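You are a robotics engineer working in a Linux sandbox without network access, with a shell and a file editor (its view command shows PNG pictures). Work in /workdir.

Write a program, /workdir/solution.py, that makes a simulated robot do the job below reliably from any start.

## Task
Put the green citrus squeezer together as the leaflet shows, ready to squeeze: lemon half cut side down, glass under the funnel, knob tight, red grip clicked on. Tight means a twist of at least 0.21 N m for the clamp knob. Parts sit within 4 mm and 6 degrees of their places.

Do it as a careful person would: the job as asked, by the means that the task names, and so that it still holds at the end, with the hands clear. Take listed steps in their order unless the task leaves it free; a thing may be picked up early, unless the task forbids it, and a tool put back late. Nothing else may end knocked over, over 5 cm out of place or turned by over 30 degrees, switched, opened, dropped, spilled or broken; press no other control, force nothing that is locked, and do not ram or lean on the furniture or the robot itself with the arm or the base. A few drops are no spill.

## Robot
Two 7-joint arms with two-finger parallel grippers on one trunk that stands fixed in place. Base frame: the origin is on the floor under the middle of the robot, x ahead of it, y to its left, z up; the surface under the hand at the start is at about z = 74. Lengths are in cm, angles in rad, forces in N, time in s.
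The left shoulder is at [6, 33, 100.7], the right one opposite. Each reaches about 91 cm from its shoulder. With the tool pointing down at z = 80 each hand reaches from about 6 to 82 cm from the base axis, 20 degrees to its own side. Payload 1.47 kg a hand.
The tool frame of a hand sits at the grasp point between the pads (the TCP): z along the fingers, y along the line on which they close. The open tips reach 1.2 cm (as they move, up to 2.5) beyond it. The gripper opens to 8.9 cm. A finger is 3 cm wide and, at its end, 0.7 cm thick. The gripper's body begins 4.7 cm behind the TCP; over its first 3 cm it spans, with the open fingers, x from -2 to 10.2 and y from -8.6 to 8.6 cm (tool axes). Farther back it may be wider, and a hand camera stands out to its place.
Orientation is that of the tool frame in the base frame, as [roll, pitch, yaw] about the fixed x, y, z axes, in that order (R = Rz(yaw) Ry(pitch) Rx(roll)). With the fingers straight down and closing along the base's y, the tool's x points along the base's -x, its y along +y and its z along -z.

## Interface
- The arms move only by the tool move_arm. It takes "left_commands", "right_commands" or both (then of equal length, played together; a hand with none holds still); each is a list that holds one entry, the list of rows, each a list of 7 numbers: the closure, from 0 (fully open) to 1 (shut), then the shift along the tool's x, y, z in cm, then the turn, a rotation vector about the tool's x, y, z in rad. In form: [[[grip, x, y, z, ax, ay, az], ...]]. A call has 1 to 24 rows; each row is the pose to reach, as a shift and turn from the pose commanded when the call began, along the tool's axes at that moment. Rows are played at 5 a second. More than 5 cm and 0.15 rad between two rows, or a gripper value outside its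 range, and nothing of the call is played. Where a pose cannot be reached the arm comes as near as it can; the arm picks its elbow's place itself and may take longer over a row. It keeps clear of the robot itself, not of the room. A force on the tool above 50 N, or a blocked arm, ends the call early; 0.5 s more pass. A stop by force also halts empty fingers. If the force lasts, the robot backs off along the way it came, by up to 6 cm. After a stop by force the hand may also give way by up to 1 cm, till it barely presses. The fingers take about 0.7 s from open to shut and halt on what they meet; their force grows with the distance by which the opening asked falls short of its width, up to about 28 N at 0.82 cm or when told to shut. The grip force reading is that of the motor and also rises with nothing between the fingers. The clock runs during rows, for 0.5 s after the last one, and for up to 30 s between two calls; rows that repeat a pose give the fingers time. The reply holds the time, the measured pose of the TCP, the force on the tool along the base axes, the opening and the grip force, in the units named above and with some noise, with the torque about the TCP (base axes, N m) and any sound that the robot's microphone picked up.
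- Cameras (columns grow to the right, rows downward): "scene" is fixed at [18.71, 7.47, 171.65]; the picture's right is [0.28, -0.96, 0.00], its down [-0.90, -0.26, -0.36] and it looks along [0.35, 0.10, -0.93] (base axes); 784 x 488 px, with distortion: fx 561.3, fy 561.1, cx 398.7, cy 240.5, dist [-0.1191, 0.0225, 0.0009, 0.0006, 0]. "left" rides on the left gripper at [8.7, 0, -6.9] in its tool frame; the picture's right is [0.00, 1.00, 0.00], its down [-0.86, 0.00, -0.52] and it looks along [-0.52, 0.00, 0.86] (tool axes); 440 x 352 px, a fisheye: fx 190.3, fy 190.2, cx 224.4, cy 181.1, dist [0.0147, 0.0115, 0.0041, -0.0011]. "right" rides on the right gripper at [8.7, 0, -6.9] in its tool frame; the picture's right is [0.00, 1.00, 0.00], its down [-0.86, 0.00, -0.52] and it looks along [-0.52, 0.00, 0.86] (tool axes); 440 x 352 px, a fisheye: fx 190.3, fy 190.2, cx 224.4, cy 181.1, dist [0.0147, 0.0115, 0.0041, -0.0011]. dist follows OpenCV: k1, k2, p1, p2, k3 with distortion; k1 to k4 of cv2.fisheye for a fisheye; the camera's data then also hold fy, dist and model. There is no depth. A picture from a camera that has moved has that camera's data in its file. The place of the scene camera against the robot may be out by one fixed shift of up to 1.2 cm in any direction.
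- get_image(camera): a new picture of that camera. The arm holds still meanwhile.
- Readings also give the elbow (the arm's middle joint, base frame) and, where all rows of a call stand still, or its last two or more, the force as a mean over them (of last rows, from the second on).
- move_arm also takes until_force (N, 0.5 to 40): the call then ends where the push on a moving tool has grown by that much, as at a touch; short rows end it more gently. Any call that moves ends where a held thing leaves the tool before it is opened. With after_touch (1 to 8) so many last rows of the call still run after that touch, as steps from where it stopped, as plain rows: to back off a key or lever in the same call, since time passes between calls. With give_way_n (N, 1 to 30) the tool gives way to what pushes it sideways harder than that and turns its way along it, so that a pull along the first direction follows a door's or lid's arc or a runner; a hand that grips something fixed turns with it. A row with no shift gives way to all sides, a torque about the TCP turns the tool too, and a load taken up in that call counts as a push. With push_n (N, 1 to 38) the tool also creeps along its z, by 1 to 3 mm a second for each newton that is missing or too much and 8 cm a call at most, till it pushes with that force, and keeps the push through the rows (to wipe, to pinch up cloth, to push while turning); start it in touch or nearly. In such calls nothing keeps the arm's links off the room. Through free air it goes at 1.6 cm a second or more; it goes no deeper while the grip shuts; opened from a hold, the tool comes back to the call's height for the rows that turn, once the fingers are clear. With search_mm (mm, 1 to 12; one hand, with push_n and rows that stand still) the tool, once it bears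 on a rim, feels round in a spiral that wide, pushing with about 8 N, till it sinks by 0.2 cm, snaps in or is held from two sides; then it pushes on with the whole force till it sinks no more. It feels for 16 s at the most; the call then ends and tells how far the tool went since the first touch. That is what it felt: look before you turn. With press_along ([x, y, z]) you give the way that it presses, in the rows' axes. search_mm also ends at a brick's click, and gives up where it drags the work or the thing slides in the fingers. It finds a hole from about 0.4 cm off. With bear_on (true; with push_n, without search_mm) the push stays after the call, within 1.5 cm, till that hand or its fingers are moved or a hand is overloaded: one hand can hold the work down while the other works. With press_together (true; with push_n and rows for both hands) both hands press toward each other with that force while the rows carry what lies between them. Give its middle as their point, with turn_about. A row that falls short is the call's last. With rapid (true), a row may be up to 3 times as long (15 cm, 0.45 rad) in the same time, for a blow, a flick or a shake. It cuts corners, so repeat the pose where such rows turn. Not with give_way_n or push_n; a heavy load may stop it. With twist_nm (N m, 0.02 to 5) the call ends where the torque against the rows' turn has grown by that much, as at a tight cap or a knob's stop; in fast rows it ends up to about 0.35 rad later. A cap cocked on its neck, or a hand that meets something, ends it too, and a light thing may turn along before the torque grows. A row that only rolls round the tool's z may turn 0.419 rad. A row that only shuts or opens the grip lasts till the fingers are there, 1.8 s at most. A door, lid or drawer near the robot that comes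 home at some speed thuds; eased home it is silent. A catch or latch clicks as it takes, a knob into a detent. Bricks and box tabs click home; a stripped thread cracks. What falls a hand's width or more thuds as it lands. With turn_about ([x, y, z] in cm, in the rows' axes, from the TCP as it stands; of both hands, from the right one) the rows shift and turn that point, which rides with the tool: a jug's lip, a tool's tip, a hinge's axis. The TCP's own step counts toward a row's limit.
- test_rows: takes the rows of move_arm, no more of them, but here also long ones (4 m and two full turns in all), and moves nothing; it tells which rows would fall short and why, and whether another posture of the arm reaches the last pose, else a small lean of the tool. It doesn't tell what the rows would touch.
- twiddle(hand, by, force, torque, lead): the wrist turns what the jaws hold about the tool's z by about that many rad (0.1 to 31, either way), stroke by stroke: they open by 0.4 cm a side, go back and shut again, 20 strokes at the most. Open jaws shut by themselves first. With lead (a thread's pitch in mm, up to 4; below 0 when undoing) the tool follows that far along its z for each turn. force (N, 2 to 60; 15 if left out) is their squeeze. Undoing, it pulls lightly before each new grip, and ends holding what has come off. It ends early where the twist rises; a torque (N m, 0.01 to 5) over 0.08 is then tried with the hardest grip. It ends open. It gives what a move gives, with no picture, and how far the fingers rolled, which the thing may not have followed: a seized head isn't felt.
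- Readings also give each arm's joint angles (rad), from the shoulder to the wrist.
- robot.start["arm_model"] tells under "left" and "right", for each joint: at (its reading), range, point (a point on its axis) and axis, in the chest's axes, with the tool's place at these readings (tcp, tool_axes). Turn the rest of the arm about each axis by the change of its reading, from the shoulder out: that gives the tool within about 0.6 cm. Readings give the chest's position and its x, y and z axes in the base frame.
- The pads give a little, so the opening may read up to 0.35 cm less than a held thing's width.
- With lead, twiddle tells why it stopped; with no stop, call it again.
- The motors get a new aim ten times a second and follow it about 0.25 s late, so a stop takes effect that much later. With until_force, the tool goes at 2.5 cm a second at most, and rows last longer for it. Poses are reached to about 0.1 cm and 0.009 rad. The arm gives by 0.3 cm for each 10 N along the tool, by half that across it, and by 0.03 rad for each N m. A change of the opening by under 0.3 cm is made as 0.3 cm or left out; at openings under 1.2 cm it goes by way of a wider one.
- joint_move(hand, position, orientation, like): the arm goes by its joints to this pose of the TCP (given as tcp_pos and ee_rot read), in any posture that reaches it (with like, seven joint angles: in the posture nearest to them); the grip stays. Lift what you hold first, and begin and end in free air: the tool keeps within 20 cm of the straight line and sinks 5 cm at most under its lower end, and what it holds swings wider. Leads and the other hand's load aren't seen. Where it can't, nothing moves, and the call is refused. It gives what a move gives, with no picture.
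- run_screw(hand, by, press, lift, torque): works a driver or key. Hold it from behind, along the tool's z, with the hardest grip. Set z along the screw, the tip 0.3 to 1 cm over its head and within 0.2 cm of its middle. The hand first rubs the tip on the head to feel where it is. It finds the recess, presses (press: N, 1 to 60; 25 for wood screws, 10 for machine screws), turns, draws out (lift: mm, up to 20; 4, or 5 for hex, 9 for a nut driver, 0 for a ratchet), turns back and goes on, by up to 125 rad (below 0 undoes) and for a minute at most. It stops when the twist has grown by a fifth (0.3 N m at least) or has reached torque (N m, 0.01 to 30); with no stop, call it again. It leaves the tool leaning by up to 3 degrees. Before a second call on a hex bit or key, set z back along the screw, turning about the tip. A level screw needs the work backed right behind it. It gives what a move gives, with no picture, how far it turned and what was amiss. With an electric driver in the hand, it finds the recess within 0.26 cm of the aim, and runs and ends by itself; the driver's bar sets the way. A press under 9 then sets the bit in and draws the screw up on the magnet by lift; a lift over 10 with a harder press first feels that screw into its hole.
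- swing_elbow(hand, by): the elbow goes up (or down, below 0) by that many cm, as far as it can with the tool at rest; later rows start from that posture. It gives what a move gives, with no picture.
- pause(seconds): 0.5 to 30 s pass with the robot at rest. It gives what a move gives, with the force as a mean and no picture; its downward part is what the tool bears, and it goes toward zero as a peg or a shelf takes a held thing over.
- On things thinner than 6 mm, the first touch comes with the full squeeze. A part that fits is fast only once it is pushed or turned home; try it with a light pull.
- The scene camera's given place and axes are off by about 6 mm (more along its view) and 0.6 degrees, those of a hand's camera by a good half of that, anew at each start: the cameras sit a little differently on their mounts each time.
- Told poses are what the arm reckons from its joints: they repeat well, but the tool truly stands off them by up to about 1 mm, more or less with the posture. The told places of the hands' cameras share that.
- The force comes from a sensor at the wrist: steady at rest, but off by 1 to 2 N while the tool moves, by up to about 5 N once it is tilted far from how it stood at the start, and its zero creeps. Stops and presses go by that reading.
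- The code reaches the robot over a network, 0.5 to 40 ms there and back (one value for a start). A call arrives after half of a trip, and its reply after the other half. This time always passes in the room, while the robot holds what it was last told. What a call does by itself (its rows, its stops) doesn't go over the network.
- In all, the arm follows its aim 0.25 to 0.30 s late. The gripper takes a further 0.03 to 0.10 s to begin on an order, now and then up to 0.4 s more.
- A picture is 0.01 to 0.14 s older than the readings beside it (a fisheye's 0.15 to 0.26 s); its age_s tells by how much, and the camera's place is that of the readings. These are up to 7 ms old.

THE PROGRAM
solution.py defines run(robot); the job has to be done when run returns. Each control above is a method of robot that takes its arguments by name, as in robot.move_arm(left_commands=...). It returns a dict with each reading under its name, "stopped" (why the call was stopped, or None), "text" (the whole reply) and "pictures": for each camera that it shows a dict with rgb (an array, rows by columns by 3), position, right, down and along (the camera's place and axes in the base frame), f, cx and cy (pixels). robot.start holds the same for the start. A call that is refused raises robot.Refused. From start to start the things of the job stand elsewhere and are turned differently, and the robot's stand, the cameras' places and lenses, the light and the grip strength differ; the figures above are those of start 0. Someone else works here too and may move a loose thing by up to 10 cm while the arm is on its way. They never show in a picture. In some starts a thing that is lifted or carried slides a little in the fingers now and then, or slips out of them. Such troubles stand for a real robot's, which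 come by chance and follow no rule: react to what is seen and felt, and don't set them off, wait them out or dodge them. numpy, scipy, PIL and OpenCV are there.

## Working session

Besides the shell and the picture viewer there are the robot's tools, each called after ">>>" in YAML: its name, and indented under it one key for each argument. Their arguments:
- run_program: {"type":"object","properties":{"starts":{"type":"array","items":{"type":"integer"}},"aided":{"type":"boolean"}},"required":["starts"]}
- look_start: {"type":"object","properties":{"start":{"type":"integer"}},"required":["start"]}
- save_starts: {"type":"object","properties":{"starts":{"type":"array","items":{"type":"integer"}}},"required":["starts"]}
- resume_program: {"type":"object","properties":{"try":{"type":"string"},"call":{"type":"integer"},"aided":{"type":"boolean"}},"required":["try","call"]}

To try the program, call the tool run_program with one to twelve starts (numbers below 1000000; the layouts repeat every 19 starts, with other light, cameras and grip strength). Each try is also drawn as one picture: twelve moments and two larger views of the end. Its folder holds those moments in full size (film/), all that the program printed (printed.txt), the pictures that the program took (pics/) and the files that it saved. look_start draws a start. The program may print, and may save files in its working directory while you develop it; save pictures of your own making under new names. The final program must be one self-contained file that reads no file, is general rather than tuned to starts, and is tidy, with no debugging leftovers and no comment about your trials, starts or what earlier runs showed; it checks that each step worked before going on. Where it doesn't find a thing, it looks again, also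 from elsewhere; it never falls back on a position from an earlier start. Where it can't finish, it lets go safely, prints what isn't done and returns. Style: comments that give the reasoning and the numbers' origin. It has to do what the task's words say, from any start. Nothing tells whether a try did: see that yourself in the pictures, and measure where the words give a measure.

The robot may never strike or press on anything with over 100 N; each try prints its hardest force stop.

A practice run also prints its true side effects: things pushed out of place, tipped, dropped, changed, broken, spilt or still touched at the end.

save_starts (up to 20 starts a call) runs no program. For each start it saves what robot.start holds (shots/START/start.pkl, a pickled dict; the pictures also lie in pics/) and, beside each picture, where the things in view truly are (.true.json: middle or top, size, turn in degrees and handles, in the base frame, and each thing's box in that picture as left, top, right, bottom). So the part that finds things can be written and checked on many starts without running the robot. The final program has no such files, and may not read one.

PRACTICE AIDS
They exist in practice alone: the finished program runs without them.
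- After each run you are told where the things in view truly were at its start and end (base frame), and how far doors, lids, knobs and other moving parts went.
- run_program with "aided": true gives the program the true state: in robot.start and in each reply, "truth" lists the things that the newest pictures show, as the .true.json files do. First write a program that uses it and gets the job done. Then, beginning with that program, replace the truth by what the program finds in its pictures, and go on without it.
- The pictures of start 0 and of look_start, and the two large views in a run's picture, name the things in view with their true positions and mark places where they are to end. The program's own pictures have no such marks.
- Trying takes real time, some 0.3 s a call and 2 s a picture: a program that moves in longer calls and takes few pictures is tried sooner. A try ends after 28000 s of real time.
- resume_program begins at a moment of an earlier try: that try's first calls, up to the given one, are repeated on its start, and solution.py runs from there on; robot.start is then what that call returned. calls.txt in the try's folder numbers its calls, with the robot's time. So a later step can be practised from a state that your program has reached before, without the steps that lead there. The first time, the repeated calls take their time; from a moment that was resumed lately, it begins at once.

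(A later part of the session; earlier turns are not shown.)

```bash
cd /workdir; grep -v 'near \|true-mine\|first\|hover' runs/025_start2/notes.txt | grep -v 'stroke\|twist ' | cut -c1-230 | sed -n '1,200p' | awk '{$3="";print}' | cut -c1-200
```

```text
38 p12  calibrated [0.70 0.67 0.66 0.75 0.69 0.70 0.70 0.70]
64 p22  found stand leaflet dish sleeve lemon grip strainer bracket funnel head knob glass sleeve rod other
64 p22  == state 0 call 64 cpu 56
66 p22  reach dish left 2 28 [42.29 33.53 82.91] tilt 0.02
71 p23  closed dish 5.93 27.70
75 p25  hold 0.44 0.56 [0.14 -0.00 -0.05 | 0.2 -1.8 0.0] 0.09
79 p26  hold 0.51 0.66 [-0.14 0.00 0.18 | 0.2 0.0 -0.0] 0.22
79 p26  stand 0.58 231.00 [0.09 -0.07 0.01]
82 p26  >> move_arm {'stopped': "stopped in row 4 (left hand): the force on the tool changed by as much as was asked; the commanded pose now lies on the row's line, as far along as the tool got", 'sto
82 p26  lowered -0.03 [-0.50 0.10 0.40]
85 p27  seated 0.59 [-0.11 -0.13 0.03 | -1.0 0.1 -0.1]
85 p27  == state 1 call 85 cpu 58
86 p27  reach glass left 2 18 [57.26 32.47 86.47] tilt 0.31
91 p28  closed glass 5.17 27.70
95 p30  hold 0.49 0.51 [-0.05 -0.01 0.09 | -0.0 -0.4 0.0] 0.13
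97 p31  hold 0.41 0.46 [0.12 0.01 -0.30 | -0.2 6.9 0.0] 0.90
97 p31  stand 0.59 311.75 [-0.02 -0.10 -0.00]
100 p31  >> move_arm {'stopped': "stopped in row 5 (left hand): the force on the tool changed by as much as was asked; the commanded pose now lies on the row's line, as far along as the tool got", 'st
100 p31  lowered -0.04 [-0.20 0.20 0.50]
103 p32  seated 0.58 [-0.04 0.10 0.02 | 1.3 0.6 -0.0]
103 p32  == state 2 call 103 cpu 59
106 p32  reach sleeve left 1 19 [59.26 20.89 83.62] tilt 42.11
111 p33  closed sleeve 2.89 27.80
115 p35  hold 0.75 0.75 [-0.00 -0.00 0.00 | 0.1 0.2 -0.1] 0.02
117 p36  hold 0.84 0.84 [-0.00 -0.00 -0.00 | -0.0 0.2 0.0] 0.02
117 p36  stand 0.74 261.82 [-0.06 0.05 0.03]
121 p36  >> move_arm {'stopped': "stopped in row 17 (left hand): the force on the tool changed by as much as was asked; the commanded pose now lies on the row's line, as far along as the tool got", 's
121 p36  lowered -0.09 [-0.30 -0.20 1.00]
124 p37  seated 0.77 [-0.08 -0.06 -0.01 | 0.2 -0.5 0.0]
124 p37  == state 3 call 124 cpu 60
126 p37  reach bracket left 1 5 [57.17 36.54 82.10] tilt 40.28
131 p38  closed bracket 2.74 28.20
135 p40  hold 0.65 0.80 [-0.13 0.00 0.39 | -0.1 8.4 -0.1] 0.35
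138 p41  hold 0.81 0.86 [-0.36 0.00 0.38 | -0.4 0.0 -0.2] 0.52
138 p41  stand 0.68 219.83 [0.10 -0.06 -0.03]
141 p41  >> move_arm {'stopped': "stopped in row 8 (left hand): the force on the tool changed by as much as was asked; the commanded pose now lies on the row's line, as far along as the tool got", 'st
142 p41  >> move_arm {'stopped': "stopped in row 2 (left hand): the force on the tool changed by as much as was asked; the commanded pose now lies on the row's line, as far along as the tool got", 'st
142 p41  lowered 11.81 [0.10 -2.30 -2.50]
143 p41  searched [-0.24 0.05 10.74 | -0.9 -0.0 -0.9]
144 p41  >> move_arm {'stopped': "stopped in row 2 (left hand): the force on the tool changed by as much as was asked; the commanded pose now lies on the row's line, as far along as the tool got", 'st
145 p41  >> move_arm {'stopped': "stopped in row 2 (left hand): the force on the tool changed by as much as was asked; the commanded pose now lies on the row's line, as far along as the tool got", 'st
145 p41  lowered 10.70 [1.10 3.40 -0.30]
146 p41  searched [-0.23 0.09 2.90 | -0.3 0.2 0.2]
147 p41  >> move_arm {'stopped': "stopped in row 3 (left hand): the force on the tool changed by as much as was asked; the commanded pose now lies on the row's line, as far along as the tool got", 'st
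148 p41  >> move_arm {'stopped': "stopped in row 3 (left hand): the force on the tool changed by as much as was asked; the commanded pose now lies on the row's line, as far along as the tool got", 'st
149 p41  >> move_arm {'stopped': "stopped in row 3 (left hand): the force on the tool changed by as much as was asked; the commanded pose now lies on the row's line, as far along as the tool got", 'st
150 p41  >> move_arm {'stopped': "stopped in row 5 (left hand): the force on the tool changed by as much as was asked; the commanded pose now lies on the row's line, as far along as the tool got", 'st
150 p41  lowered -0.39 [0.70 0.80 0.00]
153 p42  seated 0.64 [-0.11 0.05 0.01 | -0.7 2.3 -1.1]
153 p42  == state 4 call 153 cpu 61
155 p42  reach funnel left 2 14 [67.18 35.02 85.88] tilt 0.19
160 p43  closed funnel 6.99 27.50
164 p45  hold 0.70 0.70 [0.02 0.00 -0.03 | 0.0 0.2 0.0] 0.05
166 p46  hold 0.37 0.71 [0.03 -0.00 0.08 | -0.3 0.3 0.0] 0.11
166 p46  stand 0.60 267.14 [-0.13 -0.29 -0.01]
169 p46  >> move_arm {'stopped': "stopped in row 10 (left hand): the force on the tool changed by as much as was asked; the commanded pose now lies on the row's line, as far along as the tool got", 's
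169 p46  lowered -0.04 [0.20 0.20 -0.60]
172 p47  seated 0.66 [-0.09 -0.10 -0.06 | 1.8 3.3 -0.4]
172 p47  == state 5 call 172 cpu 62
174 p47  reach strainer left 3 28 [38.37 -1.74 83.36] tilt 7.91
179 p48  closed strainer 6.23 27.10
183 p50  hold 0.79 0.80 [-0.00 -0.00 -0.00 | -0.1 0.2 0.0] 0.01
186 p51  hold 0.51 0.69 [0.14 -0.01 -0.22 | 0.1 0.1 -0.0] 0.26
186 p51  stand 0.71 277.32 [0.08 0.03 0.01]
189 p51  >> move_arm {'stopped': "stopped in row 4 (left hand): the force on the tool changed by as much as was asked; the commanded pose now lies on the row's line, as far along as the tool got", 'st
189 p51  lowered 0.19 [0.20 -0.10 0.20]
192 p52  seated 0.74 [0.14 -0.11 0.04 | -0.6 1.3 -0.0]
192 p52  == state 6 call 192 cpu 64
194 p52  reach lemon left 3 32 [51.24 -13.23 83.55] tilt 8.31
199 p53  closed lemon 4.52 2.20
203 p55  hold 0.63 0.74 [0.18 0.00 -0.14 | -0.0 -4.1 0.0] 0.14
206 p56  hold 0.40 0.69 [0.29 0.01 -0.38 | -0.0 -0.7 0.0] 0.46
206 p56  stand 0.72 201.51 [0.07 0.16 -0.01]
209 p56  lowered 1.12 [0.00 0.00 -0.10]
212 p57  seated 0.40 [0.52 -0.10 0.04 | -0.2 0.6 0.1]
212 p57  == state 7 call 212 cpu 65
213 p57  reach sleeve left 0 20 [59.51 0.53 83.83] tilt 37.82
214 p58  TROUBLE the sleeve not where expected None []
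227 p60  reach sleeve left 0 20 [50.88 -0.69 83.90] tilt 38.10
232 p61  closed sleeve 2.89 28.00
236 p63  hold 0.72 0.73 [-0.03 -0.01 -0.06 | -0.2 1.8 0.1] 0.17
240 p64  hold 0.72 0.78 [-0.03 -0.01 -0.08 | -0.1 1.9 0.1] 0.20
240 p64  stand 0.72 177.11 [-0.08 -0.06 0.02]
244 p64  >> move_arm {'stopped': "stopped in row 4 (left hand): the force on the tool changed by as much as was asked; the commanded pose now lies on the row's line, as far along as the tool got", 'st
244 p64  lowered 0.02 [-2.20 -0.70 2.40]
247 p65  seated 0.80 [-0.08 0.05 0.01 | 0.2 -0.8 -0.0]
247 p65  == state 8 call 247 cpu 67
249 p65  reach head left 10 14 [69.17 20.79 85.98] tilt 0.15
254 p66  closed head 2.74 27.80
258 p68  hold 0.50 0.52 [0.01 -0.02 -0.06 | 0.1 -0.3 0.3] 0.06
261 p69  hold 0.48 0.55 [-0.04 -0.02 0.00 | -1.0 -0.2 -0.7] 0.09
261 p69  stand 0.92 49.16 [0.26 0.03 0.00]
264 p69  >> move_arm {'stopped': "stopped in row 13 (left hand): the force on the tool changed by as much as was asked; the commanded pose now lies on the row's line, as far along as the tool got", 's
265 p69  >> move_arm {'stopped': "stopped in row 5 (left hand): the force on the tool changed by as much as was asked; the commanded pose now lies on the row's line, as far along as the tool got", 'st
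266 p69  >> move_arm {'stopped': "stopped in row 5 (left hand): the force on the tool changed by as much as was asked; the commanded pose now lies on the row's line, as far along as the tool got", 'st
266 p69  lowered -0.04 [-0.20 -0.70 -1.60]
269 p70  seated 0.61 [-0.04 -0.05 -0.06 | -0.8 0.6 -0.1]
269 p70  == state 9 call 269 cpu 68
271 p70  reach knob left 0 16 [34.34 -11.16 83.55] tilt 0.18
276 p71  closed knob 3.15 27.50
280 p73  hold 0.50 0.51 [0.02 0.01 -0.01 | 0.1 -0.3 0.1] 0.01
283 p74  hold 0.45 0.46 [-0.06 -0.01 -0.02 | -0.1 1.9 0.1] 0.04
283 p74  stand 0.80 109.55 [0.20 0.03 -0.00]
286 p74  >> move_arm {'stopped': "stopped in row 4 (left hand): the force on the tool changed by as much as was asked; the commanded pose now lies on the row's line, as far along as the tool got", 'st
287 p74  >> move_arm {'stopped': "stopped in row 2 (left hand): the force on the tool changed by as much as was asked; the commanded pose now lies on the row's line, as far along as the tool got", 'st
287 p74  lowered 1.33 [-0.30 -0.20 -0.10]
288 p74  searched [-0.10 0.13 0.66 | 0.2 0.1 -179.8]
288 p74  lowered 0.66 [0.00 0.40 0.10]
362 p74  >> move_arm {'stopped': 'stopped in row 10 (left hand): the torque grew by the amount asked; the commanded pose is now the measured one', 'stopped in row 10 (left hand)': 'the torque grew by 
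364 p74  >> move_arm {'stopped': 'stopped in row 3 (left hand): the torque grew by the amount asked; the commanded pose is now the measured one', 'stopped in row 3 (left hand)': 'the torque grew by th
366 p74  >> move_arm {'stopped': 'stopped in row 2 (left hand): the torque grew by the amount asked; the commanded pose is now the measured one', 'stopped in row 2 (left hand)': 'the torque grew by th
368 p74  >> move_arm {'stopped': 'stopped in row 2 (left hand): the torque grew by the amount asked; the commanded pose is now the measured one', 'stopped in row 2 (left hand)': 'the torque grew by th
370 p74  >> move_arm {'stopped': 'stopped in row 2 (left hand): the torque grew by the amount asked; the commanded pose is now the measured one', 'stopped in row 2 (left hand)': 'the torque grew by th
372 p74  >> move_arm {'stopped': 'stopped in row 2 (left hand): the torque grew by the amount asked; the commanded pose is now the measured one', 'stopped in row 2 (left hand)': 'the torque grew by th
374 p74  >> move_arm {'stopped': 'stopped in row 2 (left hand): the torque grew by the amount asked; the commanded pose is now the measured one', 'stopped in row 2 (left hand)': 'the torque grew by th
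376 p74  >> move_arm {'stopped': 'stopped in row 2 (left hand): the torque grew by the amount asked; the commanded pose is now the measured one', 'stopped in row 2 (left hand)': 'the torque grew by th
378 p74  >> move_arm {'stopped': 'stopped in row 2 (left hand): the torque grew by the amount asked; the commanded pose is now the measured one', 'stopped in row 2 (left hand)': 'the torque grew by th
380 p74  >> move_arm {'stopped': 'stopped in row 2 (left hand): the torque grew by the amount asked; the commanded pose is now the measured one', 'stopped in row 2 (left hand)': 'the torque grew by th
382 p74  >> move_arm {'stopped': 'stopped in row 2 (left hand): the torque grew by the amount asked; the commanded pose is now the measured one', 'stopped in row 2 (left hand)': 'the torque grew by th
384 p74  >> move_arm {'stopped': 'stopped in row 2 (left hand): the torque grew by the amount asked; the commanded pose is now the measured one', 'stopped in row 2 (left hand)': 'the torque grew by th
386 p74  >> move_arm {'stopped': 'stopped in row 2 (left hand): the torque grew by the amount asked; the commanded pose is now the measured one', 'stopped in row 2 (left hand)': 'the torque grew by th
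388 p74  >> move_arm {'stopped': 'stopped in row 2 (left hand): the torque grew by the amount asked; the commanded pose is now the measured one', 'stopped in row 2 (left hand)': 'the torque grew by th
390 p74  >> move_arm {'stopped': 'stopped in row 2 (left hand): the torque grew by the amount asked; the commanded pose is now the measured one', 'stopped in row 2 (left hand)': 'the torque grew by th
392 p74  >> move_arm {'stopped': 'stopped in row 2 (left hand): the torque grew by the amount asked; the commanded pose is now the measured one', 'stopped in row 2 (left hand)': 'the torque grew by th
394 p74  >> move_arm {'stopped': 'stopped in row 2 (left hand): the torque grew by the amount asked; the commanded pose is now the measured one', 'stopped in row 2 (left hand)': 'the torque grew by th
396 p74  >> move_arm {'stopped': 'stopped in row 2 (left hand): the torque grew by the amount asked; the commanded pose is now the measured one', 'stopped in row 2 (left hand)': 'the torque grew by th
398 p74  >> move_arm {'stopped': 'stopped in row 2 (left hand): the torque grew by the amount asked; the commanded pose is now the measured one', 'stopped in row 2 (left hand)': 'the torque grew by th
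400 p74  >> move_arm {'stopped': 'stopped in row 2 (left hand): the torque grew by the amount asked; the commanded pose is now the measured one', 'stopped in row 2 (left hand)': 'the torque grew by th
402 p74  >> move_arm {'stopped': 'stopped in row 2 (left hand): the torque grew by the amount asked; the commanded pose is now the measured one', 'stopped in row 2 (left hand)': 'the torque grew by th
404 p74  >> move_arm {'stopped': 'stopped in row 2 (left hand): the torque grew by the amount asked; the commanded pose is now the measured one', 'stopped in row 2 (left hand)': 'the torque grew by th
406 p74  >> move_arm {'stopped': 'stopped in row 2 (left hand): the torque grew by the amount asked; the commanded pose is now the measured one', 'stopped in row 2 (left hand)': 'the torque grew by th
408 p74  >> move_arm {'stopped': 'stopped in row 2 (left hand): the torque grew by the amount asked; the commanded pose is now the measured one', 'stopped in row 2 (left hand)': 'the torque grew by th
410 p74  >> move_arm {'stopped': 'stopped in row 2 (left hand): the torque grew by the amount asked; the commanded pose is now the measured one', 'stopped in row 2 (left hand)': 'the torque grew by th
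412 p74  >> move_arm {'stopped': 'stopped in row 2 (left hand): the torque grew by the amount asked; the commanded pose is now the measured one', 'stopped in row 2 (left hand)': 'the torque grew by th
414 p74  >> move_arm {'stopped': 'stopped in row 2 (left hand): the torque grew by the amount asked; the commanded pose is now the measured one', 'stopped in row 2 (left hand)': 'the torque grew by th
416 p74  >> move_arm {'stopped': 'stopped in row 2 (left hand): the torque grew by the amount asked; the commanded pose is now the measured one', 'stopped in row 2 (left hand)': 'the torque grew by th
418 p74  >> move_arm {'stopped': 'stopped in row 2 (left hand): the torque grew by the amount asked; the commanded pose is now the measured one', 'stopped in row 2 (left hand)': 'the torque grew by th
420 p74  >> move_arm {'stopped': 'stopped in row 2 (left hand): the torque grew by the amount asked; the commanded pose is now the measured one', 'stopped in row 2 (left hand)': 'the torque grew by th
422 p74  >> move_arm {'stopped': 'stopped in row 2 (left hand): the torque grew by the amount asked; the commanded pose is now the measured one', 'stopped in row 2 (left hand)': 'the torque grew by th
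424 p74  >> move_arm {'stopped': 'stopped in row 2 (left hand): the torque grew by the amount asked; the commanded pose is now the measured one', 'stopped in row 2 (left hand)': 'the torque grew by th
426 p74  >> move_arm {'stopped': 'stopped in row 2 (left hand): the torque grew by the amount asked; the commanded pose is now the measured one', 'stopped in row 2 (left hand)': 'the torque grew by th
428 p74  >> move_arm {'stopped': 'stopped in row 2 (left hand): the torque grew by the amount asked; the commanded pose is now the measured one', 'stopped in row 2 (left hand)': 'the torque grew by th
430 p74  >> move_arm {'stopped': 'stopped in row 2 (left hand): the torque grew by the amount asked; the commanded pose is now the measured one', 'stopped in row 2 (left hand)': 'the torque grew by th
432 p74  >> move_arm {'stopped': 'stopped in row 2 (left hand): the torque grew by the amount asked; the commanded pose is now the measured one', 'stopped in row 2 (left hand)': 'the torque grew by th
434 p74  >> move_arm {'stopped': 'stopped in row 2 (left hand): the torque grew by the amount asked; the commanded pose is now the measured one', 'stopped in row 2 (left hand)': 'the torque grew by th
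436 p74  >> move_arm {'stopped': 'stopped in row 2 (left hand): the torque grew by the amount asked; the commanded pose is now the measured one', 'stopped in row 2 (left hand)': 'the torque grew by th
438 p74  >> move_arm {'stopped': 'stopped in row 2 (left hand): the torque grew by the amount asked; the commanded pose is now the measured one', 'stopped in row 2 (left hand)': 'the torque grew by th
440 p74  >> move_arm {'stopped': 'stopped in row 2 (left hand): the torque grew by the amount asked; the commanded pose is now the measured one', 'stopped in row 2 (left hand)': 'the torque grew by th
442 p74  >> move_arm {'stopped': 'stopped in row 2 (left hand): the torque grew by the amount asked; the commanded pose is now the measured one', 'stopped in row 2 (left hand)': 'the torque grew by th
444 p74  >> move_arm {'stopped': 'stopped in row 2 (left hand): the torque grew by the amount asked; the commanded pose is now the measured one', 'stopped in row 2 (left hand)': 'the torque grew by th
446 p74  >> move_arm {'stopped': 'stopped in row 2 (left hand): the torque grew by the amount asked; the commanded pose is now the measured one', 'stopped in row 2 (left hand)': 'the torque grew by th
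448 p74  >> move_arm {'stopped': 'stopped in row 2 (left hand): the torque grew by the amount asked; the commanded pose is now the measured one', 'stopped in row 2 (left hand)': 'the torque grew by th
450 p74  >> move_arm {'stopped': 'stopped in row 2 (left hand): the torque grew by the amount asked; the commanded pose is now the measured one', 'stopped in row 2 (left hand)': 'the torque grew by th
452 p74  >> move_arm {'stopped': 'stopped in row 2 (left hand): the torque grew by the amount asked; the commanded pose is now the measured one', 'stopped in row 2 (left hand)': 'the torque grew by th
454 p74  >> move_arm {'stopped': 'stopped in row 2 (left hand): the torque grew by the amount asked; the commanded pose is now the measured one', 'stopped in row 2 (left hand)': 'the torque grew by th
456 p74  >> move_arm {'stopped': 'stopped in row 2 (left hand): the torque grew by the amount asked; the commanded pose is now the measured one', 'stopped in row 2 (left hand)': 'the torque grew by th
458 p74  >> move_arm {'stopped': 'stopped in row 2 (left hand): the torque grew by the amount asked; the commanded pose is now the measured one', 'stopped in row 2 (left hand)': 'the torque grew by th
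460 p74  >> move_arm {'stopped': 'stopped in row 2 (left hand): the torque grew by the amount asked; the commanded pose is now the measured one', 'stopped in row 2 (left hand)': 'the torque grew by th
462 p74  >> move_arm {'stopped': 'stopped in row 2 (left hand): the torque grew by the amount asked; the commanded pose is now the measured one', 'stopped in row 2 (left hand)': 'the torque grew by th
464 p74  >> move_arm {'stopped': 'stopped in row 2 (left hand): the torque grew by the amount asked; the commanded pose is now the measured one', 'stopped in row 2 (left hand)': 'the torque grew by th
466 p74  >> move_arm {'stopped': 'stopped in row 2 (left hand): the torque grew by the amount asked; the commanded pose is now the measured one', 'stopped in row 2 (left hand)': 'the torque grew by th
473 p74  >> move_arm {'stopped': 'stopped in row 2 (left hand): the torque grew by the amount asked; the commanded pose is now the measured one', 'stopped in row 2 (left hand)': 'the torque grew by th
475 p74  >> move_arm {'stopped': 'stopped in row 2 (left hand): the torque grew by the amount asked; the commanded pose is now the measured one', 'stopped in row 2 (left hand)': 'the torque grew by th
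477 p74  >> move_arm {'stopped': 'stopped in row 2 (left hand): the torque grew by the amount asked; the commanded pose is now the measured one', 'stopped in row 2 (left hand)': 'the torque grew by th
479 p74  >> move_arm {'stopped': 'stopped in row 2 (left hand): the torque grew by the amount asked; the commanded pose is now the measured one', 'stopped in row 2 (left hand)': 'the torque grew by th
481 p74  >> move_arm {'stopped': 'stopped in row 2 (left hand): the torque grew by the amount asked; the commanded pose is now the measured one', 'stopped in row 2 (left hand)': 'the torque grew by th
483 p74  >> move_arm {'stopped': 'stopped in row 2 (left hand): the torque grew by the amount asked; the commanded pose is now the measured one', 'stopped in row 2 (left hand)': 'the torque grew by th
485 p74  >> move_arm {'stopped': 'stopped in row 2 (left hand): the torque grew by the amount asked; the commanded pose is now the measured one', 'stopped in row 2 (left hand)': 'the torque grew by th
487 p74  >> move_arm {'stopped': 'stopped in row 2 (left hand): the torque grew by the amount asked; the commanded pose is now the measured one', 'stopped in row 2 (left hand)': 'the torque grew by th
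489 p74  >> move_arm {'stopped': 'stopped in row 2 (left hand): the torque grew by the amount asked; the commanded pose is now the measured one', 'stopped in row 2 (left hand)': 'the torque grew by th
491 p74  >> move_arm {'stopped': 'stopped in row 2 (left hand): the torque grew by the amount asked; the commanded pose is now the measured one', 'stopped in row 2 (left hand)': 'the torque grew by th
493 p74  >> move_arm {'stopped': 'stopped in row 2 (left hand): the torque grew by the amount asked; the commanded pose is now the measured one', 'stopped in row 2 (left hand)': 'the torque grew by th
495 p74  >> move_arm {'stopped': 'stopped in row 2 (left hand): the torque grew by the amount asked; the commanded pose is now the measured one', 'stopped in row 2 (left hand)': 'the torque grew by th
497 p74  >> move_arm {'stopped': 'stopped in row 2 (left hand): the torque grew by the amount asked; the commanded pose is now the measured one', 'stopped in row 2 (left hand)': 'the torque grew by th
503 p75  seated 0.62 [0.01 -0.21 -0.02 | -0.6 2.5 -1.5]
503 p75  == state 10 call 503 cpu 70
508 p77  stand 0.68 363.36 [-0.26 -0.04 -0.01]
508 p77  host head 2 0.53 [-0.10 0.16 0.03 | 0.2 0.4 0.1]
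511 p77  reach rod right 10 30 [67.36 -10.20 83.15] tilt 0.09
516 p78  closed rod 0.99 28.40
520 p80  hold 0.36 0.53 [-0.32 -0.02 -0.30 | 0.1 3.5 0.4] 0.27
524 p81  hold 0.49 0.62 [-0.03 0.02 -0.04 | 0.0 1.1 -0.3] 0.13
524 p81  stand 0.00 0.00 [0.00 0.00 0.00]
527 p81  >> move_arm {'stopped': "stopped in row 7 (right hand): the force on the tool changed by as much as was asked; the commanded pose now lies on the row's line, as far along as the tool got", 's
527 p81  lowered 0.27 [-0.20 1.00 -4.80]
530 p82  seated 0.41 [-0.29 0.10 0.07 | -1.1 -2.6 0.2]
530 p82  == state 11 call 530 cpu 72
538 p84  stand 0.69 285.42 [0.07 -0.05 0.00]
538 p84  host rod 2 0.64 [-0.03 0.01 -0.05 | -1.6 -1.1 5.5]
540 p84  reach grip right 3 10 [61.56 3.84 83.25] tilt 0.15
545 p85  closed grip 2.39 27.60
549 p87  hold 0.68 0.71 [-0.05 -0.01 0.08 | 0.0 0.5 -0.2] 0.06
550 p87  >> move_arm {'stopped': 'stopped in row 4 (right hand): the held thing left the tool; the commanded pose is now the measured one', 'stopped in row 4 (right hand)': 'the held thing left the to
551 p87  TROUBLE the right hand met something on its way None []
552 p87  TROUBLE the grip not where expected None []
558 p89  reach grip right 3 8 [61.72 5.94 83.28] tilt 0.33
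559 p90  TROUBLE the grip lies the other way round None []
560 p90  reach grip right 10 9 [61.87 5.19 83.30] tilt 0.21
565 p91  closed grip 2.39 28.20
569 p93  hold 0.71 0.73 [-0.03 0.01 0.08 | -0.0 -0.8 0.1] 0.07
```

View /workdir/runs/025_start2/film.png

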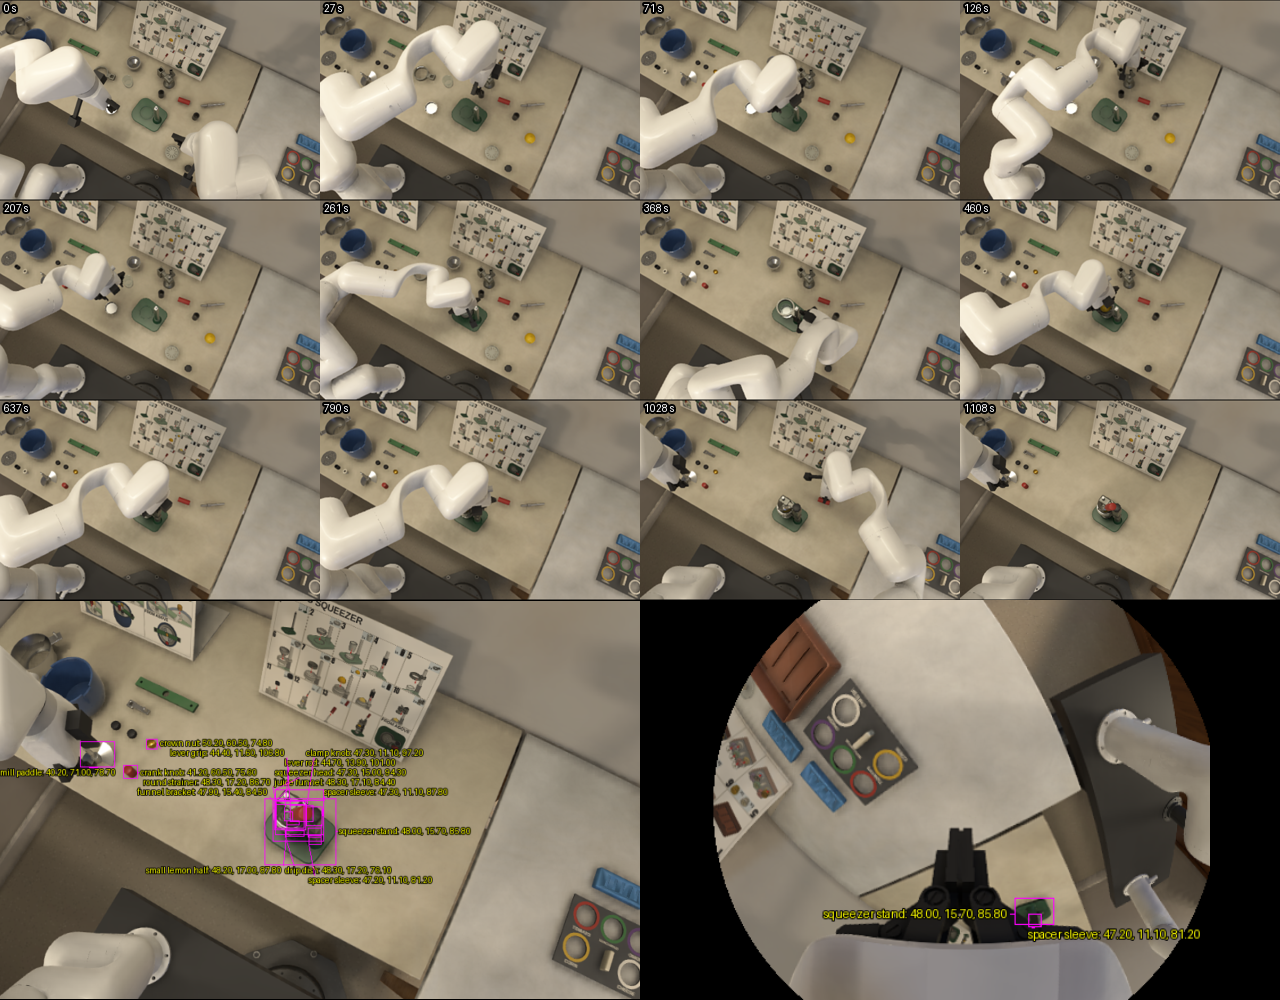

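```bash
cd /workdir && wc -l src/*.py dev/*.py && cat src/90_job.py
```

```text
    77 src/10_geom.py
   174 src/20_shape.py
   200 src/30_parts.py
   273 src/40_vision.py
   314 src/45_top.py
   210 src/50_arm.py
   134 src/55_grasps.py
    81 src/60_body.py
   129 src/80_mover.py
   217 src/85_watcher.py
   362 src/90_job.py
    55 dev/aid.py
    73 dev/drv.py
    16 dev/e1.py
    23 dev/e2.py
    15 dev/e3.py
    19 dev/e4.py
     8 dev/ed.py
    57 dev/kin.py
  2171 dev/lib.py
    41 dev/lib0.py
    43 dev/lib1.py
    75 dev/m1.py
    33 dev/m2.py
    12 dev/m3.py
    52 dev/m4.py
    13 dev/m5.py
    17 dev/m6.py
    12 dev/mv.py
   130 dev/proto.py
    25 dev/rec.py
    12 dev/s1.py
     6 dev/s2.py
   136 dev/shape_dev.py
    29 dev/t1.py
    32 dev/t2.py
     7 dev/t3.py
    10 dev/t4.py
     7 dev/t5.py
     5 dev/t6.py
    14 dev/t7.py
     8 dev/t8.py
     6 dev/u1.py
    13 dev/u10.py
     4 dev/u2.py
     4 dev/u3.py
    29 dev/u4.py
    19 dev/u5.py
    13 dev/u6.py
     9 dev/u7.py
    14 dev/u8.py
    21 dev/u9.py
    27 dev/vt.py
    13 dev/w1.py
    21 dev/w2.py
    35 dev/w3.py
    22 dev/w4.py
    48 dev/w5.py
    14 dev/w6.py
    25 dev/w7.py
    12 dev/x1.py
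     9 dev/x2.py
  5685 total


# ---------------------------------------------------------------- the job

PITCH = 0.125  # of the stud's thread
TIGHT = 0.33  # N m: the task's 0.21 with room for the thread's own friction of 0.05 and the sensor's noise
PRESSES = pinches(0, GRIP_LENGTH, (0, 40, 55, 70))  # shut fingers on the top of the red grip


class Job(Watcher):
    def __init__(self, robot):
        super().__init__(robot)
        self.grasp = self.first_seen = None  # how the carried part is held, and how its hand's camera saw that

    # ---- taking a part

    def seat_costs(self, step, hand, holds, gap):
        room = self.room(hand, step.part, parked=True)
        stops = [step.stops(turn, hold) for hold in holds for turn in step.turns]
        return ease(self.arms[hand], self.rest[hand], stops, room, gap + 1).reshape(len(holds), -1)

    def ways_to_take(self, part, at, costs):
        """The hands, grasps and turns with which the part can be taken at this pose, the easiest first."""
        ways, turns = [], PICK_TURNS.get(part.kind, [(turn, 0) for turn in ROUND])
        for hand in HANDS:
            room = self.room(hand, part, parked=True)
            for grasp, cost in zip(GRASPS[part.kind], costs[hand]):
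                if np.isfinite(cost):
                    stops = [pick_stops(at @ turn @ grasp.at) for turn, _ in turns]
                    total = ease(self.arms[hand], self.rest[hand], stops, room, grasp.opening)
                    total += cost + grasp.cost + np.array([wider for _, wider in turns])
                    ways += [(total[i], hand, grasp, *turns[i]) for i in np.argsort(total)[:2] if np.isfinite(total[i])]
        return [way[1:] for way in sorted(ways, key=lambda way: way[0])]

    def seatable(self, step):
        grasps = GRASPS[step.part.kind]
        return {hand: self.seat_costs(step, hand, [g.at for g in grasps], grasps[0].width).min(1) for hand in HANDS}

    def fetch(self, step, skip=0):
        """Take the part so that it can go onto its seat; where no grasp does for both, stand it elsewhere first."""
        part, costs = step.part, self.seatable(step)
        ways = self.ways_to_take(part, part.pose, costs)
        if not ways:
            self.pick(part, self.ways_to_take(part, part.pose, {hand: np.zeros(len(costs[hand])) for hand in HANDS}))
            self.set_down(step)
            ways = self.ways_to_take(part, part.pose, costs)
        self.pick(part, ways[min(skip, len(ways) - 1):] if ways else [])

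    def reach_for(self, part, ways):
        """Bring a hand over the part by the first of the ways that has a path."""
        for hand, grasp, turn, wider in ways[:6]:
            goal = part.pose @ turn @ grasp.at
            self.park(other(hand))
            try:
                self.travel(hand, [backed(goal, HOVER)], lambda hover: straight(hover, goal), grasp.opening + wider)
                return hand, grasp, turn
            except NoWay:
                continue
        raise Stuck(f"no hand gets at the {part.kind}")

    def check_part(self, part, picture):
        """Measure the part once more from just above it: someone may have moved it meanwhile."""
        kept = part.pose
        if part.kind == "rod":
            view = TopView(picture)
            poses = [spun("rod", kept, a) for a in np.arange(-4, 5) * 0.025]
            score, part.pose = max((likeness("rod", at, [view], 1) for at in poses), key=lambda r: r[0])
        else:
            score = measure(on_table(part, 0.3, 0.05), [picture], self.things)
        self.note("hover", part.kind, score, (inv(kept) @ part.pose))
        if score < 0.35:
            part.pose = kept
            raise Moved([part])
        if part.kind == "grip" and face_grip(part, [picture], self.things):
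            raise Stuck("the grip lies the other way round")

    def pick(self, part, ways):
        hand, grasp, turn = self.reach_for(part, ways)
        picture, hover = self.snap(hand), self.tool(hand)
        self.check_part(part, picture)
        self.check_loose(picture, part)
        goal = part.pose @ turn @ grasp.at
        self.line(hand, backed(goal, HOVER - 1))
        if self.feel(hand, goal[:3, 3] - self.tool(hand)[:3, 3], force=6) > 0.4:
            self.line(hand, hover, 1.2)
            raise Moved([part])
        self.line(hand, goal)
        self.jaws(hand, grasp.width - 0.4 if part.kind == "lemon" else 0)  # the lemon is soft
        gap = self.gap(hand)
        self.note("closed", part.kind, gap, self.reading(hand, "gripper_force"))
        if abs(gap - grasp.width) > dict(dish=0.17, lemon=0.5).get(part.kind, 0.3):
            self.jaws(hand, grasp.opening)
            self.line(hand, hover, 1.2)
            return self.wrong_width(part, gap)
        # The jaws have centred the part between them; across that it stayed where it was measured.
        held = inv(self.tool(hand)) @ part.pose @ turn
        part.pose, part.carrier, self.grasp = shifted(held, -(held @ grasp.at)[1, 3] * EY), hand, grasp
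        self.line(hand, self.tool(hand))
        self.first_seen = self.seen_in_hand(part, part.pose, self.snap(hand), 0.1)[1]
        self.note("first", self.first_seen @ inv(part.pose))
        self.carry(hand, 4 * EZ)
        self.check_hold(part, self.snap(hand))

    def wrong_width(self, part, gap):
        """The jaws tell what pictures may confuse: the rod's two ends, and dish from strainer."""
        twin = next((t for t in self.things if t.kind == "strainer" and t not in self.fitted), None)
        if part.kind == "rod" and 1.3 < gap < 1.9:
            part.pose = spun("rod", part.pose, np.pi)
        elif part.kind == "dish" and twin and abs(gap - GRASPS["strainer"][0].width) < 0.12:
            part.pose, twin.pose = twin.pose, part.pose
        else:
            raise Moved([part])
        raise Stuck(f"the {part.kind} isn't as it looked")

    # ---- holding it

    def seen_in_hand(self, part, near, picture, doubt):
        """Where the hand's own camera sees the part: it can slide along the pads and turn about their axis."""
        ghost = Thing(part.kind, near, part.carrier)
        unknown = Unknown(ghost, (doubt, 0.03, doubt, 0.01, 0.3 * doubt, 0.01), pose((0, 0, 1.5)))
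        return measure(unknown, [picture], [t for t in self.things if t is not part]), ghost.pose

    def check_hold(self, part, picture):
        """One camera misjudges the part's distance a little, but always alike: so only a change counts."""
        self.check_gap(part.carrier)
        still = support(Thing(part.kind, self.first_seen, part.carrier), [picture], [t for t in self.things if t is not part])[0]
        score, seen = self.seen_in_hand(part, self.first_seen, picture, 0.3)
        change = seen @ inv(self.first_seen)
        self.note("hold", still, score, change, np.linalg.norm(seen[:3, 3] - self.first_seen[:3, 3]))
        if score > still + 0.12:
            part.pose, self.first_seen = change @ part.pose, seen

    def check_gap(self, hand):
        part = self.load(hand)
        if part and self.gap(hand) < self.grasp.width - 0.55:
            self.let_go(hand)
            raise Moved([part])

    def carry(self, hand, way):
        self.line(hand, shifted(self.tool(hand), way), 1.2, rest=2)
        self.check_gap(hand)

    def let_go(self, hand):
        part = self.load(hand)
        part.pose, part.carrier = self.tool(hand) @ part.pose, None
        self.jaws(hand, self.grasp.width + 1.2)

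    def release(self, hand):
        self.let_go(hand)
        self.line(hand, backed(self.tool(hand), 5), 1.2, rest=2)

    def free_places(self, part):
        """Places on the table with room for the part and the fingers, those in easy reach and close by first."""
        radius, here = part.shape.ball[1], self.tool(part.carrier)[:3, 3]
        points = GRID[::8, ::8][grown(self.top, -radius - 1)[::8, ::8]]
        skin = np.vstack([apply(t.pose, t.shape.skin)[:, :2] for t in self.things if t is not part])
        clear = np.minimum(cKDTree(skin).query(points[:, :2])[0] - radius, 7)
        cost = 0.1 * np.linalg.norm(points - here, axis=1) + 0.2 * np.abs(points[:, 0] - 52) - clear
        places = []
        for i in np.argsort(cost):
            if clear[i] > 2 and len(places) < 8 and all(np.linalg.norm(points[i] - p) > 5 for p in places):
                places.append(points[i])
        return places

    def set_down(self, step):
        """Stand the carried part where it is easy to take for its seat."""
        part, hand, costs = step.part, step.part.carrier, self.seatable(step)
        hold, room = inv(part.pose), self.room(hand, parked=True)
        poses = [resting(part.kind, 0, 0, k * np.pi / 6) for k in range(12)]
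        poses = [shifted(at, (place - apply(at, part.shape.ball[0])) * (1, 1, 0)) for place in self.free_places(part) for at in poses]
        cost = ease(self.arms[hand], self.rest[hand], [pick_stops(shifted(at @ hold, 0.3 * EZ)) for at in poses], room,
                    self.grasp.opening) + 0.02 * np.arange(len(poses))
        poses = [poses[i] for i in np.argsort(cost)[:30] if np.isfinite(cost[i])]
        good = list(islice((at for at in poses if self.ways_to_take(part, at, costs)), 3))
        self.travel(hand, [shifted(at @ hold, 3 * EZ) for at in good or poses[:3]])
        self.feel(hand, -4.5 * EZ, 1.7)
        self.release(hand)
        flat = part.pose @ inv(LYING.get(part.kind, np.eye(4)))
        part.pose = resting(part.kind, *flat[:2, 3], yaw_of(flat))

    # ---- fitting it

    def insert(self, step):
        """Carry the part over its seat, look at both, and feel it down; returns how it is turned on the seat."""
        part, hand = step.part, step.part.carrier
        cost = self.seat_costs(step, hand, [inv(part.pose)], self.grasp.width)[0]
        turns = [step.turns[i] for i in np.argsort(cost)[:3] if np.isfinite(cost[i])]
        goals = [step.tool_at(step.lead + 1.5, turn, inv(part.pose)) for turn in turns]
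        down = (step.short + 0.3 - step.lead - 1.5) * step.seat[:3, 2]
        goal = self.travel(hand, goals, lambda over: straight(over, shifted(over, down)))
        turn = next(turn for turn, over in zip(turns, goals) if over is goal)
        picture = self.snap(hand)
        self.check_hold(part, picture)
        self.check_stand([picture])
        self.settle(hand, step.tool_at(step.lead + 0.6, turn, inv(part.pose)))
        if not self.lower(step, hand):
            self.carry(hand, (step.lead + 1.5 - self.height(step)) * step.seat[:3, 2])
            raise Stuck(f"the {part.kind} doesn't go home")
        return turn

    def height(self, step):
        """How far the carried part is above its seat."""
        return (inv(step.seat) @ self.tool(step.part.carrier) @ step.part.pose)[2, 3]

    def lower(self, step, hand):
        """Feel the part down to its seat; where it bears on a rim before that, feel round for the hole."""
        axis, past = step.seat[:3, 2], 0.0 if step.part.kind == "lemon" else 0.6
        for attempt in range(3):
            if attempt:
                along = -self.tool(hand)[:3, :3].T @ axis
                self.play(hand, [self.tool(hand)], push_n=6, search_mm=4, press_along=along.tolist())
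                self.note("searched", inv(step.seat) @ self.tool(hand) @ step.part.pose, self.reply["text"][:0])
            if self.height(step) > step.short + 0.3:
                self.feel(hand, (step.short - past - self.height(step)) * axis, past + 0.3)
            self.check_gap(hand)
            self.note("lowered", self.height(step), self.reading(hand, "contact_force"))
            if self.height(step) < step.short + 0.35:
                return True
        return False

    def twist(self, hand):
        """The torque against tightening, about the stud."""
        lever = (self.tool(hand)[:3, 3] - self.stand.pose[:3, 3]) / 100
        return (self.reading(hand, "moment") + np.cross(lever, self.reading(hand, "contact_force")))[2]

    def arc(self, hand, middle, angle):
        """Poses that take the tool round the upright through middle; above 0 is clockwise, down the thread."""
        count, tool = int(np.ceil(abs(angle) / 0.135)), self.tool(hand)
        return [shifted(turned_about(tool, middle, -EZ * a), -EZ * PITCH * max(a, 0) / (2 * np.pi))
                for a in np.arange(1, count + 1) * angle / count]

    def free_arc(self, hand, knob, middle, direction):
        """How far the tool can go round that way before a joint ends or the hand meets the head."""
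        arc = self.arc(hand, middle, direction * 4.05)
        arm, room, Q, free = self.arms[hand], self.room(hand, knob), self.joints(hand)[None], 0.0
        for at in arc:
            Q, error = arm.track(Q, at[None], 4)
            if error[0] > 0.08 or arm.room(Q)[0] < 0.1 or room.clearance(*arm.balls(Q, 4.3))[0] < 0.05:
                break
            free += 4.05 / len(arc)
        return free

    def screw(self, step):
        """Turn the knob down in strokes, taking it anew by its flats, until it holds the twist at rest."""
        knob, hand, turned = step.part, step.part.carrier, 0.0
        middle = (self.tool(hand) @ knob.pose)[:3, 3]
        for _ in range(120):
            self.line(hand, self.tool(hand), rest=2)
            idle, ahead = self.twist(hand), self.free_arc(hand, knob, middle, 1)
            self.note("stroke", turned, ahead, self.gap(hand), idle, self.height(step), self.reading(hand, "contact_force"))
            guard = True
            while ahead > 0.1:
                before = self.tool(hand)
                arc = self.arc(hand, middle, ahead if guard else 0.1)
                stopped = self.play(hand, arc, twist_nm=0.12) if guard else self.play(hand, arc)
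                self.line(hand, self.tool(hand), rest=2)
                made = sum_of_turn(before, self.tool(hand), ahead)
                turned, ahead, twist = turned + made, ahead - max(made, 0.05), self.twist(hand) - idle
                self.note("   twist", made, twist, self.gap(hand), bool(stopped))
                if twist > TIGHT or (twist > 0.26 and self.gap(hand) > self.grasp.width + 0.08):
                    return
                guard = twist < 0.1
            if turned > 60:
                break
            self.jaws(hand, 4.3)
            back = np.floor(self.free_arc(hand, knob, middle, -1) / (np.pi / 4)) * np.pi / 4
            if not back:
                break
            self.play(hand, self.arc(hand, middle, -back))
            self.jaws(hand, 0)
        raise Stuck("the knob doesn't get tight")

    def click(self, grip, hand):
        """Press the red grip home with the shut fingers, 1.5 mm (5 N) at a time, until it is heard to snap."""
        axis, hands = grip.pose[:3, 2], (hand, other(hand))
        for hand in hands:
            poses = [shifted(grip.pose @ turn @ press.at, 2 * axis) for press in PRESSES for turn in ROUND]
            cost = ease(self.arms[hand], self.rest[hand], [[at, shifted(at, -2.5 * axis)] for at in poses],
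                        self.room(hand, grip, parked=True), 0)
            cost += 0.5 * np.array([np.linalg.norm(rotvec((inv(self.tool(hand)) @ at)[:3, :3])) for at in poses])
            goals = [poses[i] for i in np.argsort(cost)[:4] if np.isfinite(cost[i])]
            if goals:
                break
        self.park(other(hand))
        self.travel(hand, goals, opening=0)
        idle = self.reading(hand, "contact_force")
        self.feel(hand, -3.5 * axis, force=3)
        for _ in range(14):
            push = (self.reading(hand, "contact_force") - idle) @ axis
            self.note("press", push, inv(grip.pose) @ self.tool(hand), self.sounds)
            if self.clicked or push > 42:
                break
            self.line(hand, shifted(self.tool(hand), -0.15 * axis), rest=1)
        self.line(hand, shifted(self.tool(hand), 3 * axis), 1)
        if not self.clicked:
            raise Stuck("the grip hasn't clicked")

    @property
    def clicked(self):
        return any("snap" in sound or "click" in sound for sound in self.sounds)

    def check_seated(self, step, picture):
        part, kept = step.part, step.part.pose
        doubt = Unknown(part, (0.2, 0.2, 0.05, 0.03, 0.03, 0.04), pose(part.pose[:3, 3]))
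        score = measure(doubt, [picture], self.things)
        self.note("seated", score, inv(kept) @ part.pose)
        part.pose = kept

    def measure_host(self, step):
        """The head has play on the column and the rod in its socket: measure them as they have come to sit."""
        host, kept = step.host, step.host.pose
        pictures = self.inspect(host)
        self.check_stand(pictures)
        sigma = (0.1, 0.1, 0.05, 0.01, 0.01, 0.06) if host.kind == "head" else (0.1, 0.1, 0.1, 0.04, 0.04, 0.3)
        score = measure(Unknown(host, sigma, host.pose.copy()), pictures, self.things)
        self.note("host", host.kind, len(pictures), score, inv(kept) @ host.pose)

    def mount(self, step):
        part = step.part
        if step.host is not self.stand:
            self.measure_host(step)
        trouble = None
        for attempt in range(8):
            try:
                if isinstance(trouble, Moved):
                    self.search(trouble.things)
                elif part.carrier:
                    self.check_gap(part.carrier)
                    self.set_down(step)
                if part.carrier is None:
                    self.fetch(step, attempt // 2)
                hand, turn = part.carrier, self.insert(step)
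                self.sounds = []
                if part.kind == "knob":
                    self.screw(step)
                self.release(hand)
                part.pose = step.seat @ turn
                self.fitted.append(part)
                self.check_seated(step, self.snap(hand))
                if part.kind == "grip" and not self.clicked:
                    self.click(part, hand)
                return
            except Stuck as error:
                trouble = error
                self.note("TROUBLE", str(error), self.reply["stopped"], self.sounds)
                if part in self.fitted:
                    break
        raise Stuck(f"the {part.kind} isn't fitted: {trouble}")

    def step(self, kind, host, place):
        """The next step, with the loose part of its kind that is nearest to the stand."""
        loose = [t for t in self.things if t.kind == kind and t not in self.fitted]
        if not loose:
            loose = [Thing(kind, self.stand.pose)]
            self.search(loose)
        part = min(loose, key=lambda t: np.linalg.norm(t.middle - self.stand.middle))
        return Step(part, next(t for t in [self.stand] + self.fitted if t.kind == host), place)


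def sum_of_turn(before, after, most):
    """The clockwise turn about the upright from one pose to the other, known to be no more than most."""
    return wrap(-yaw_of(after @ inv(before)) - most / 2) + most / 2
```

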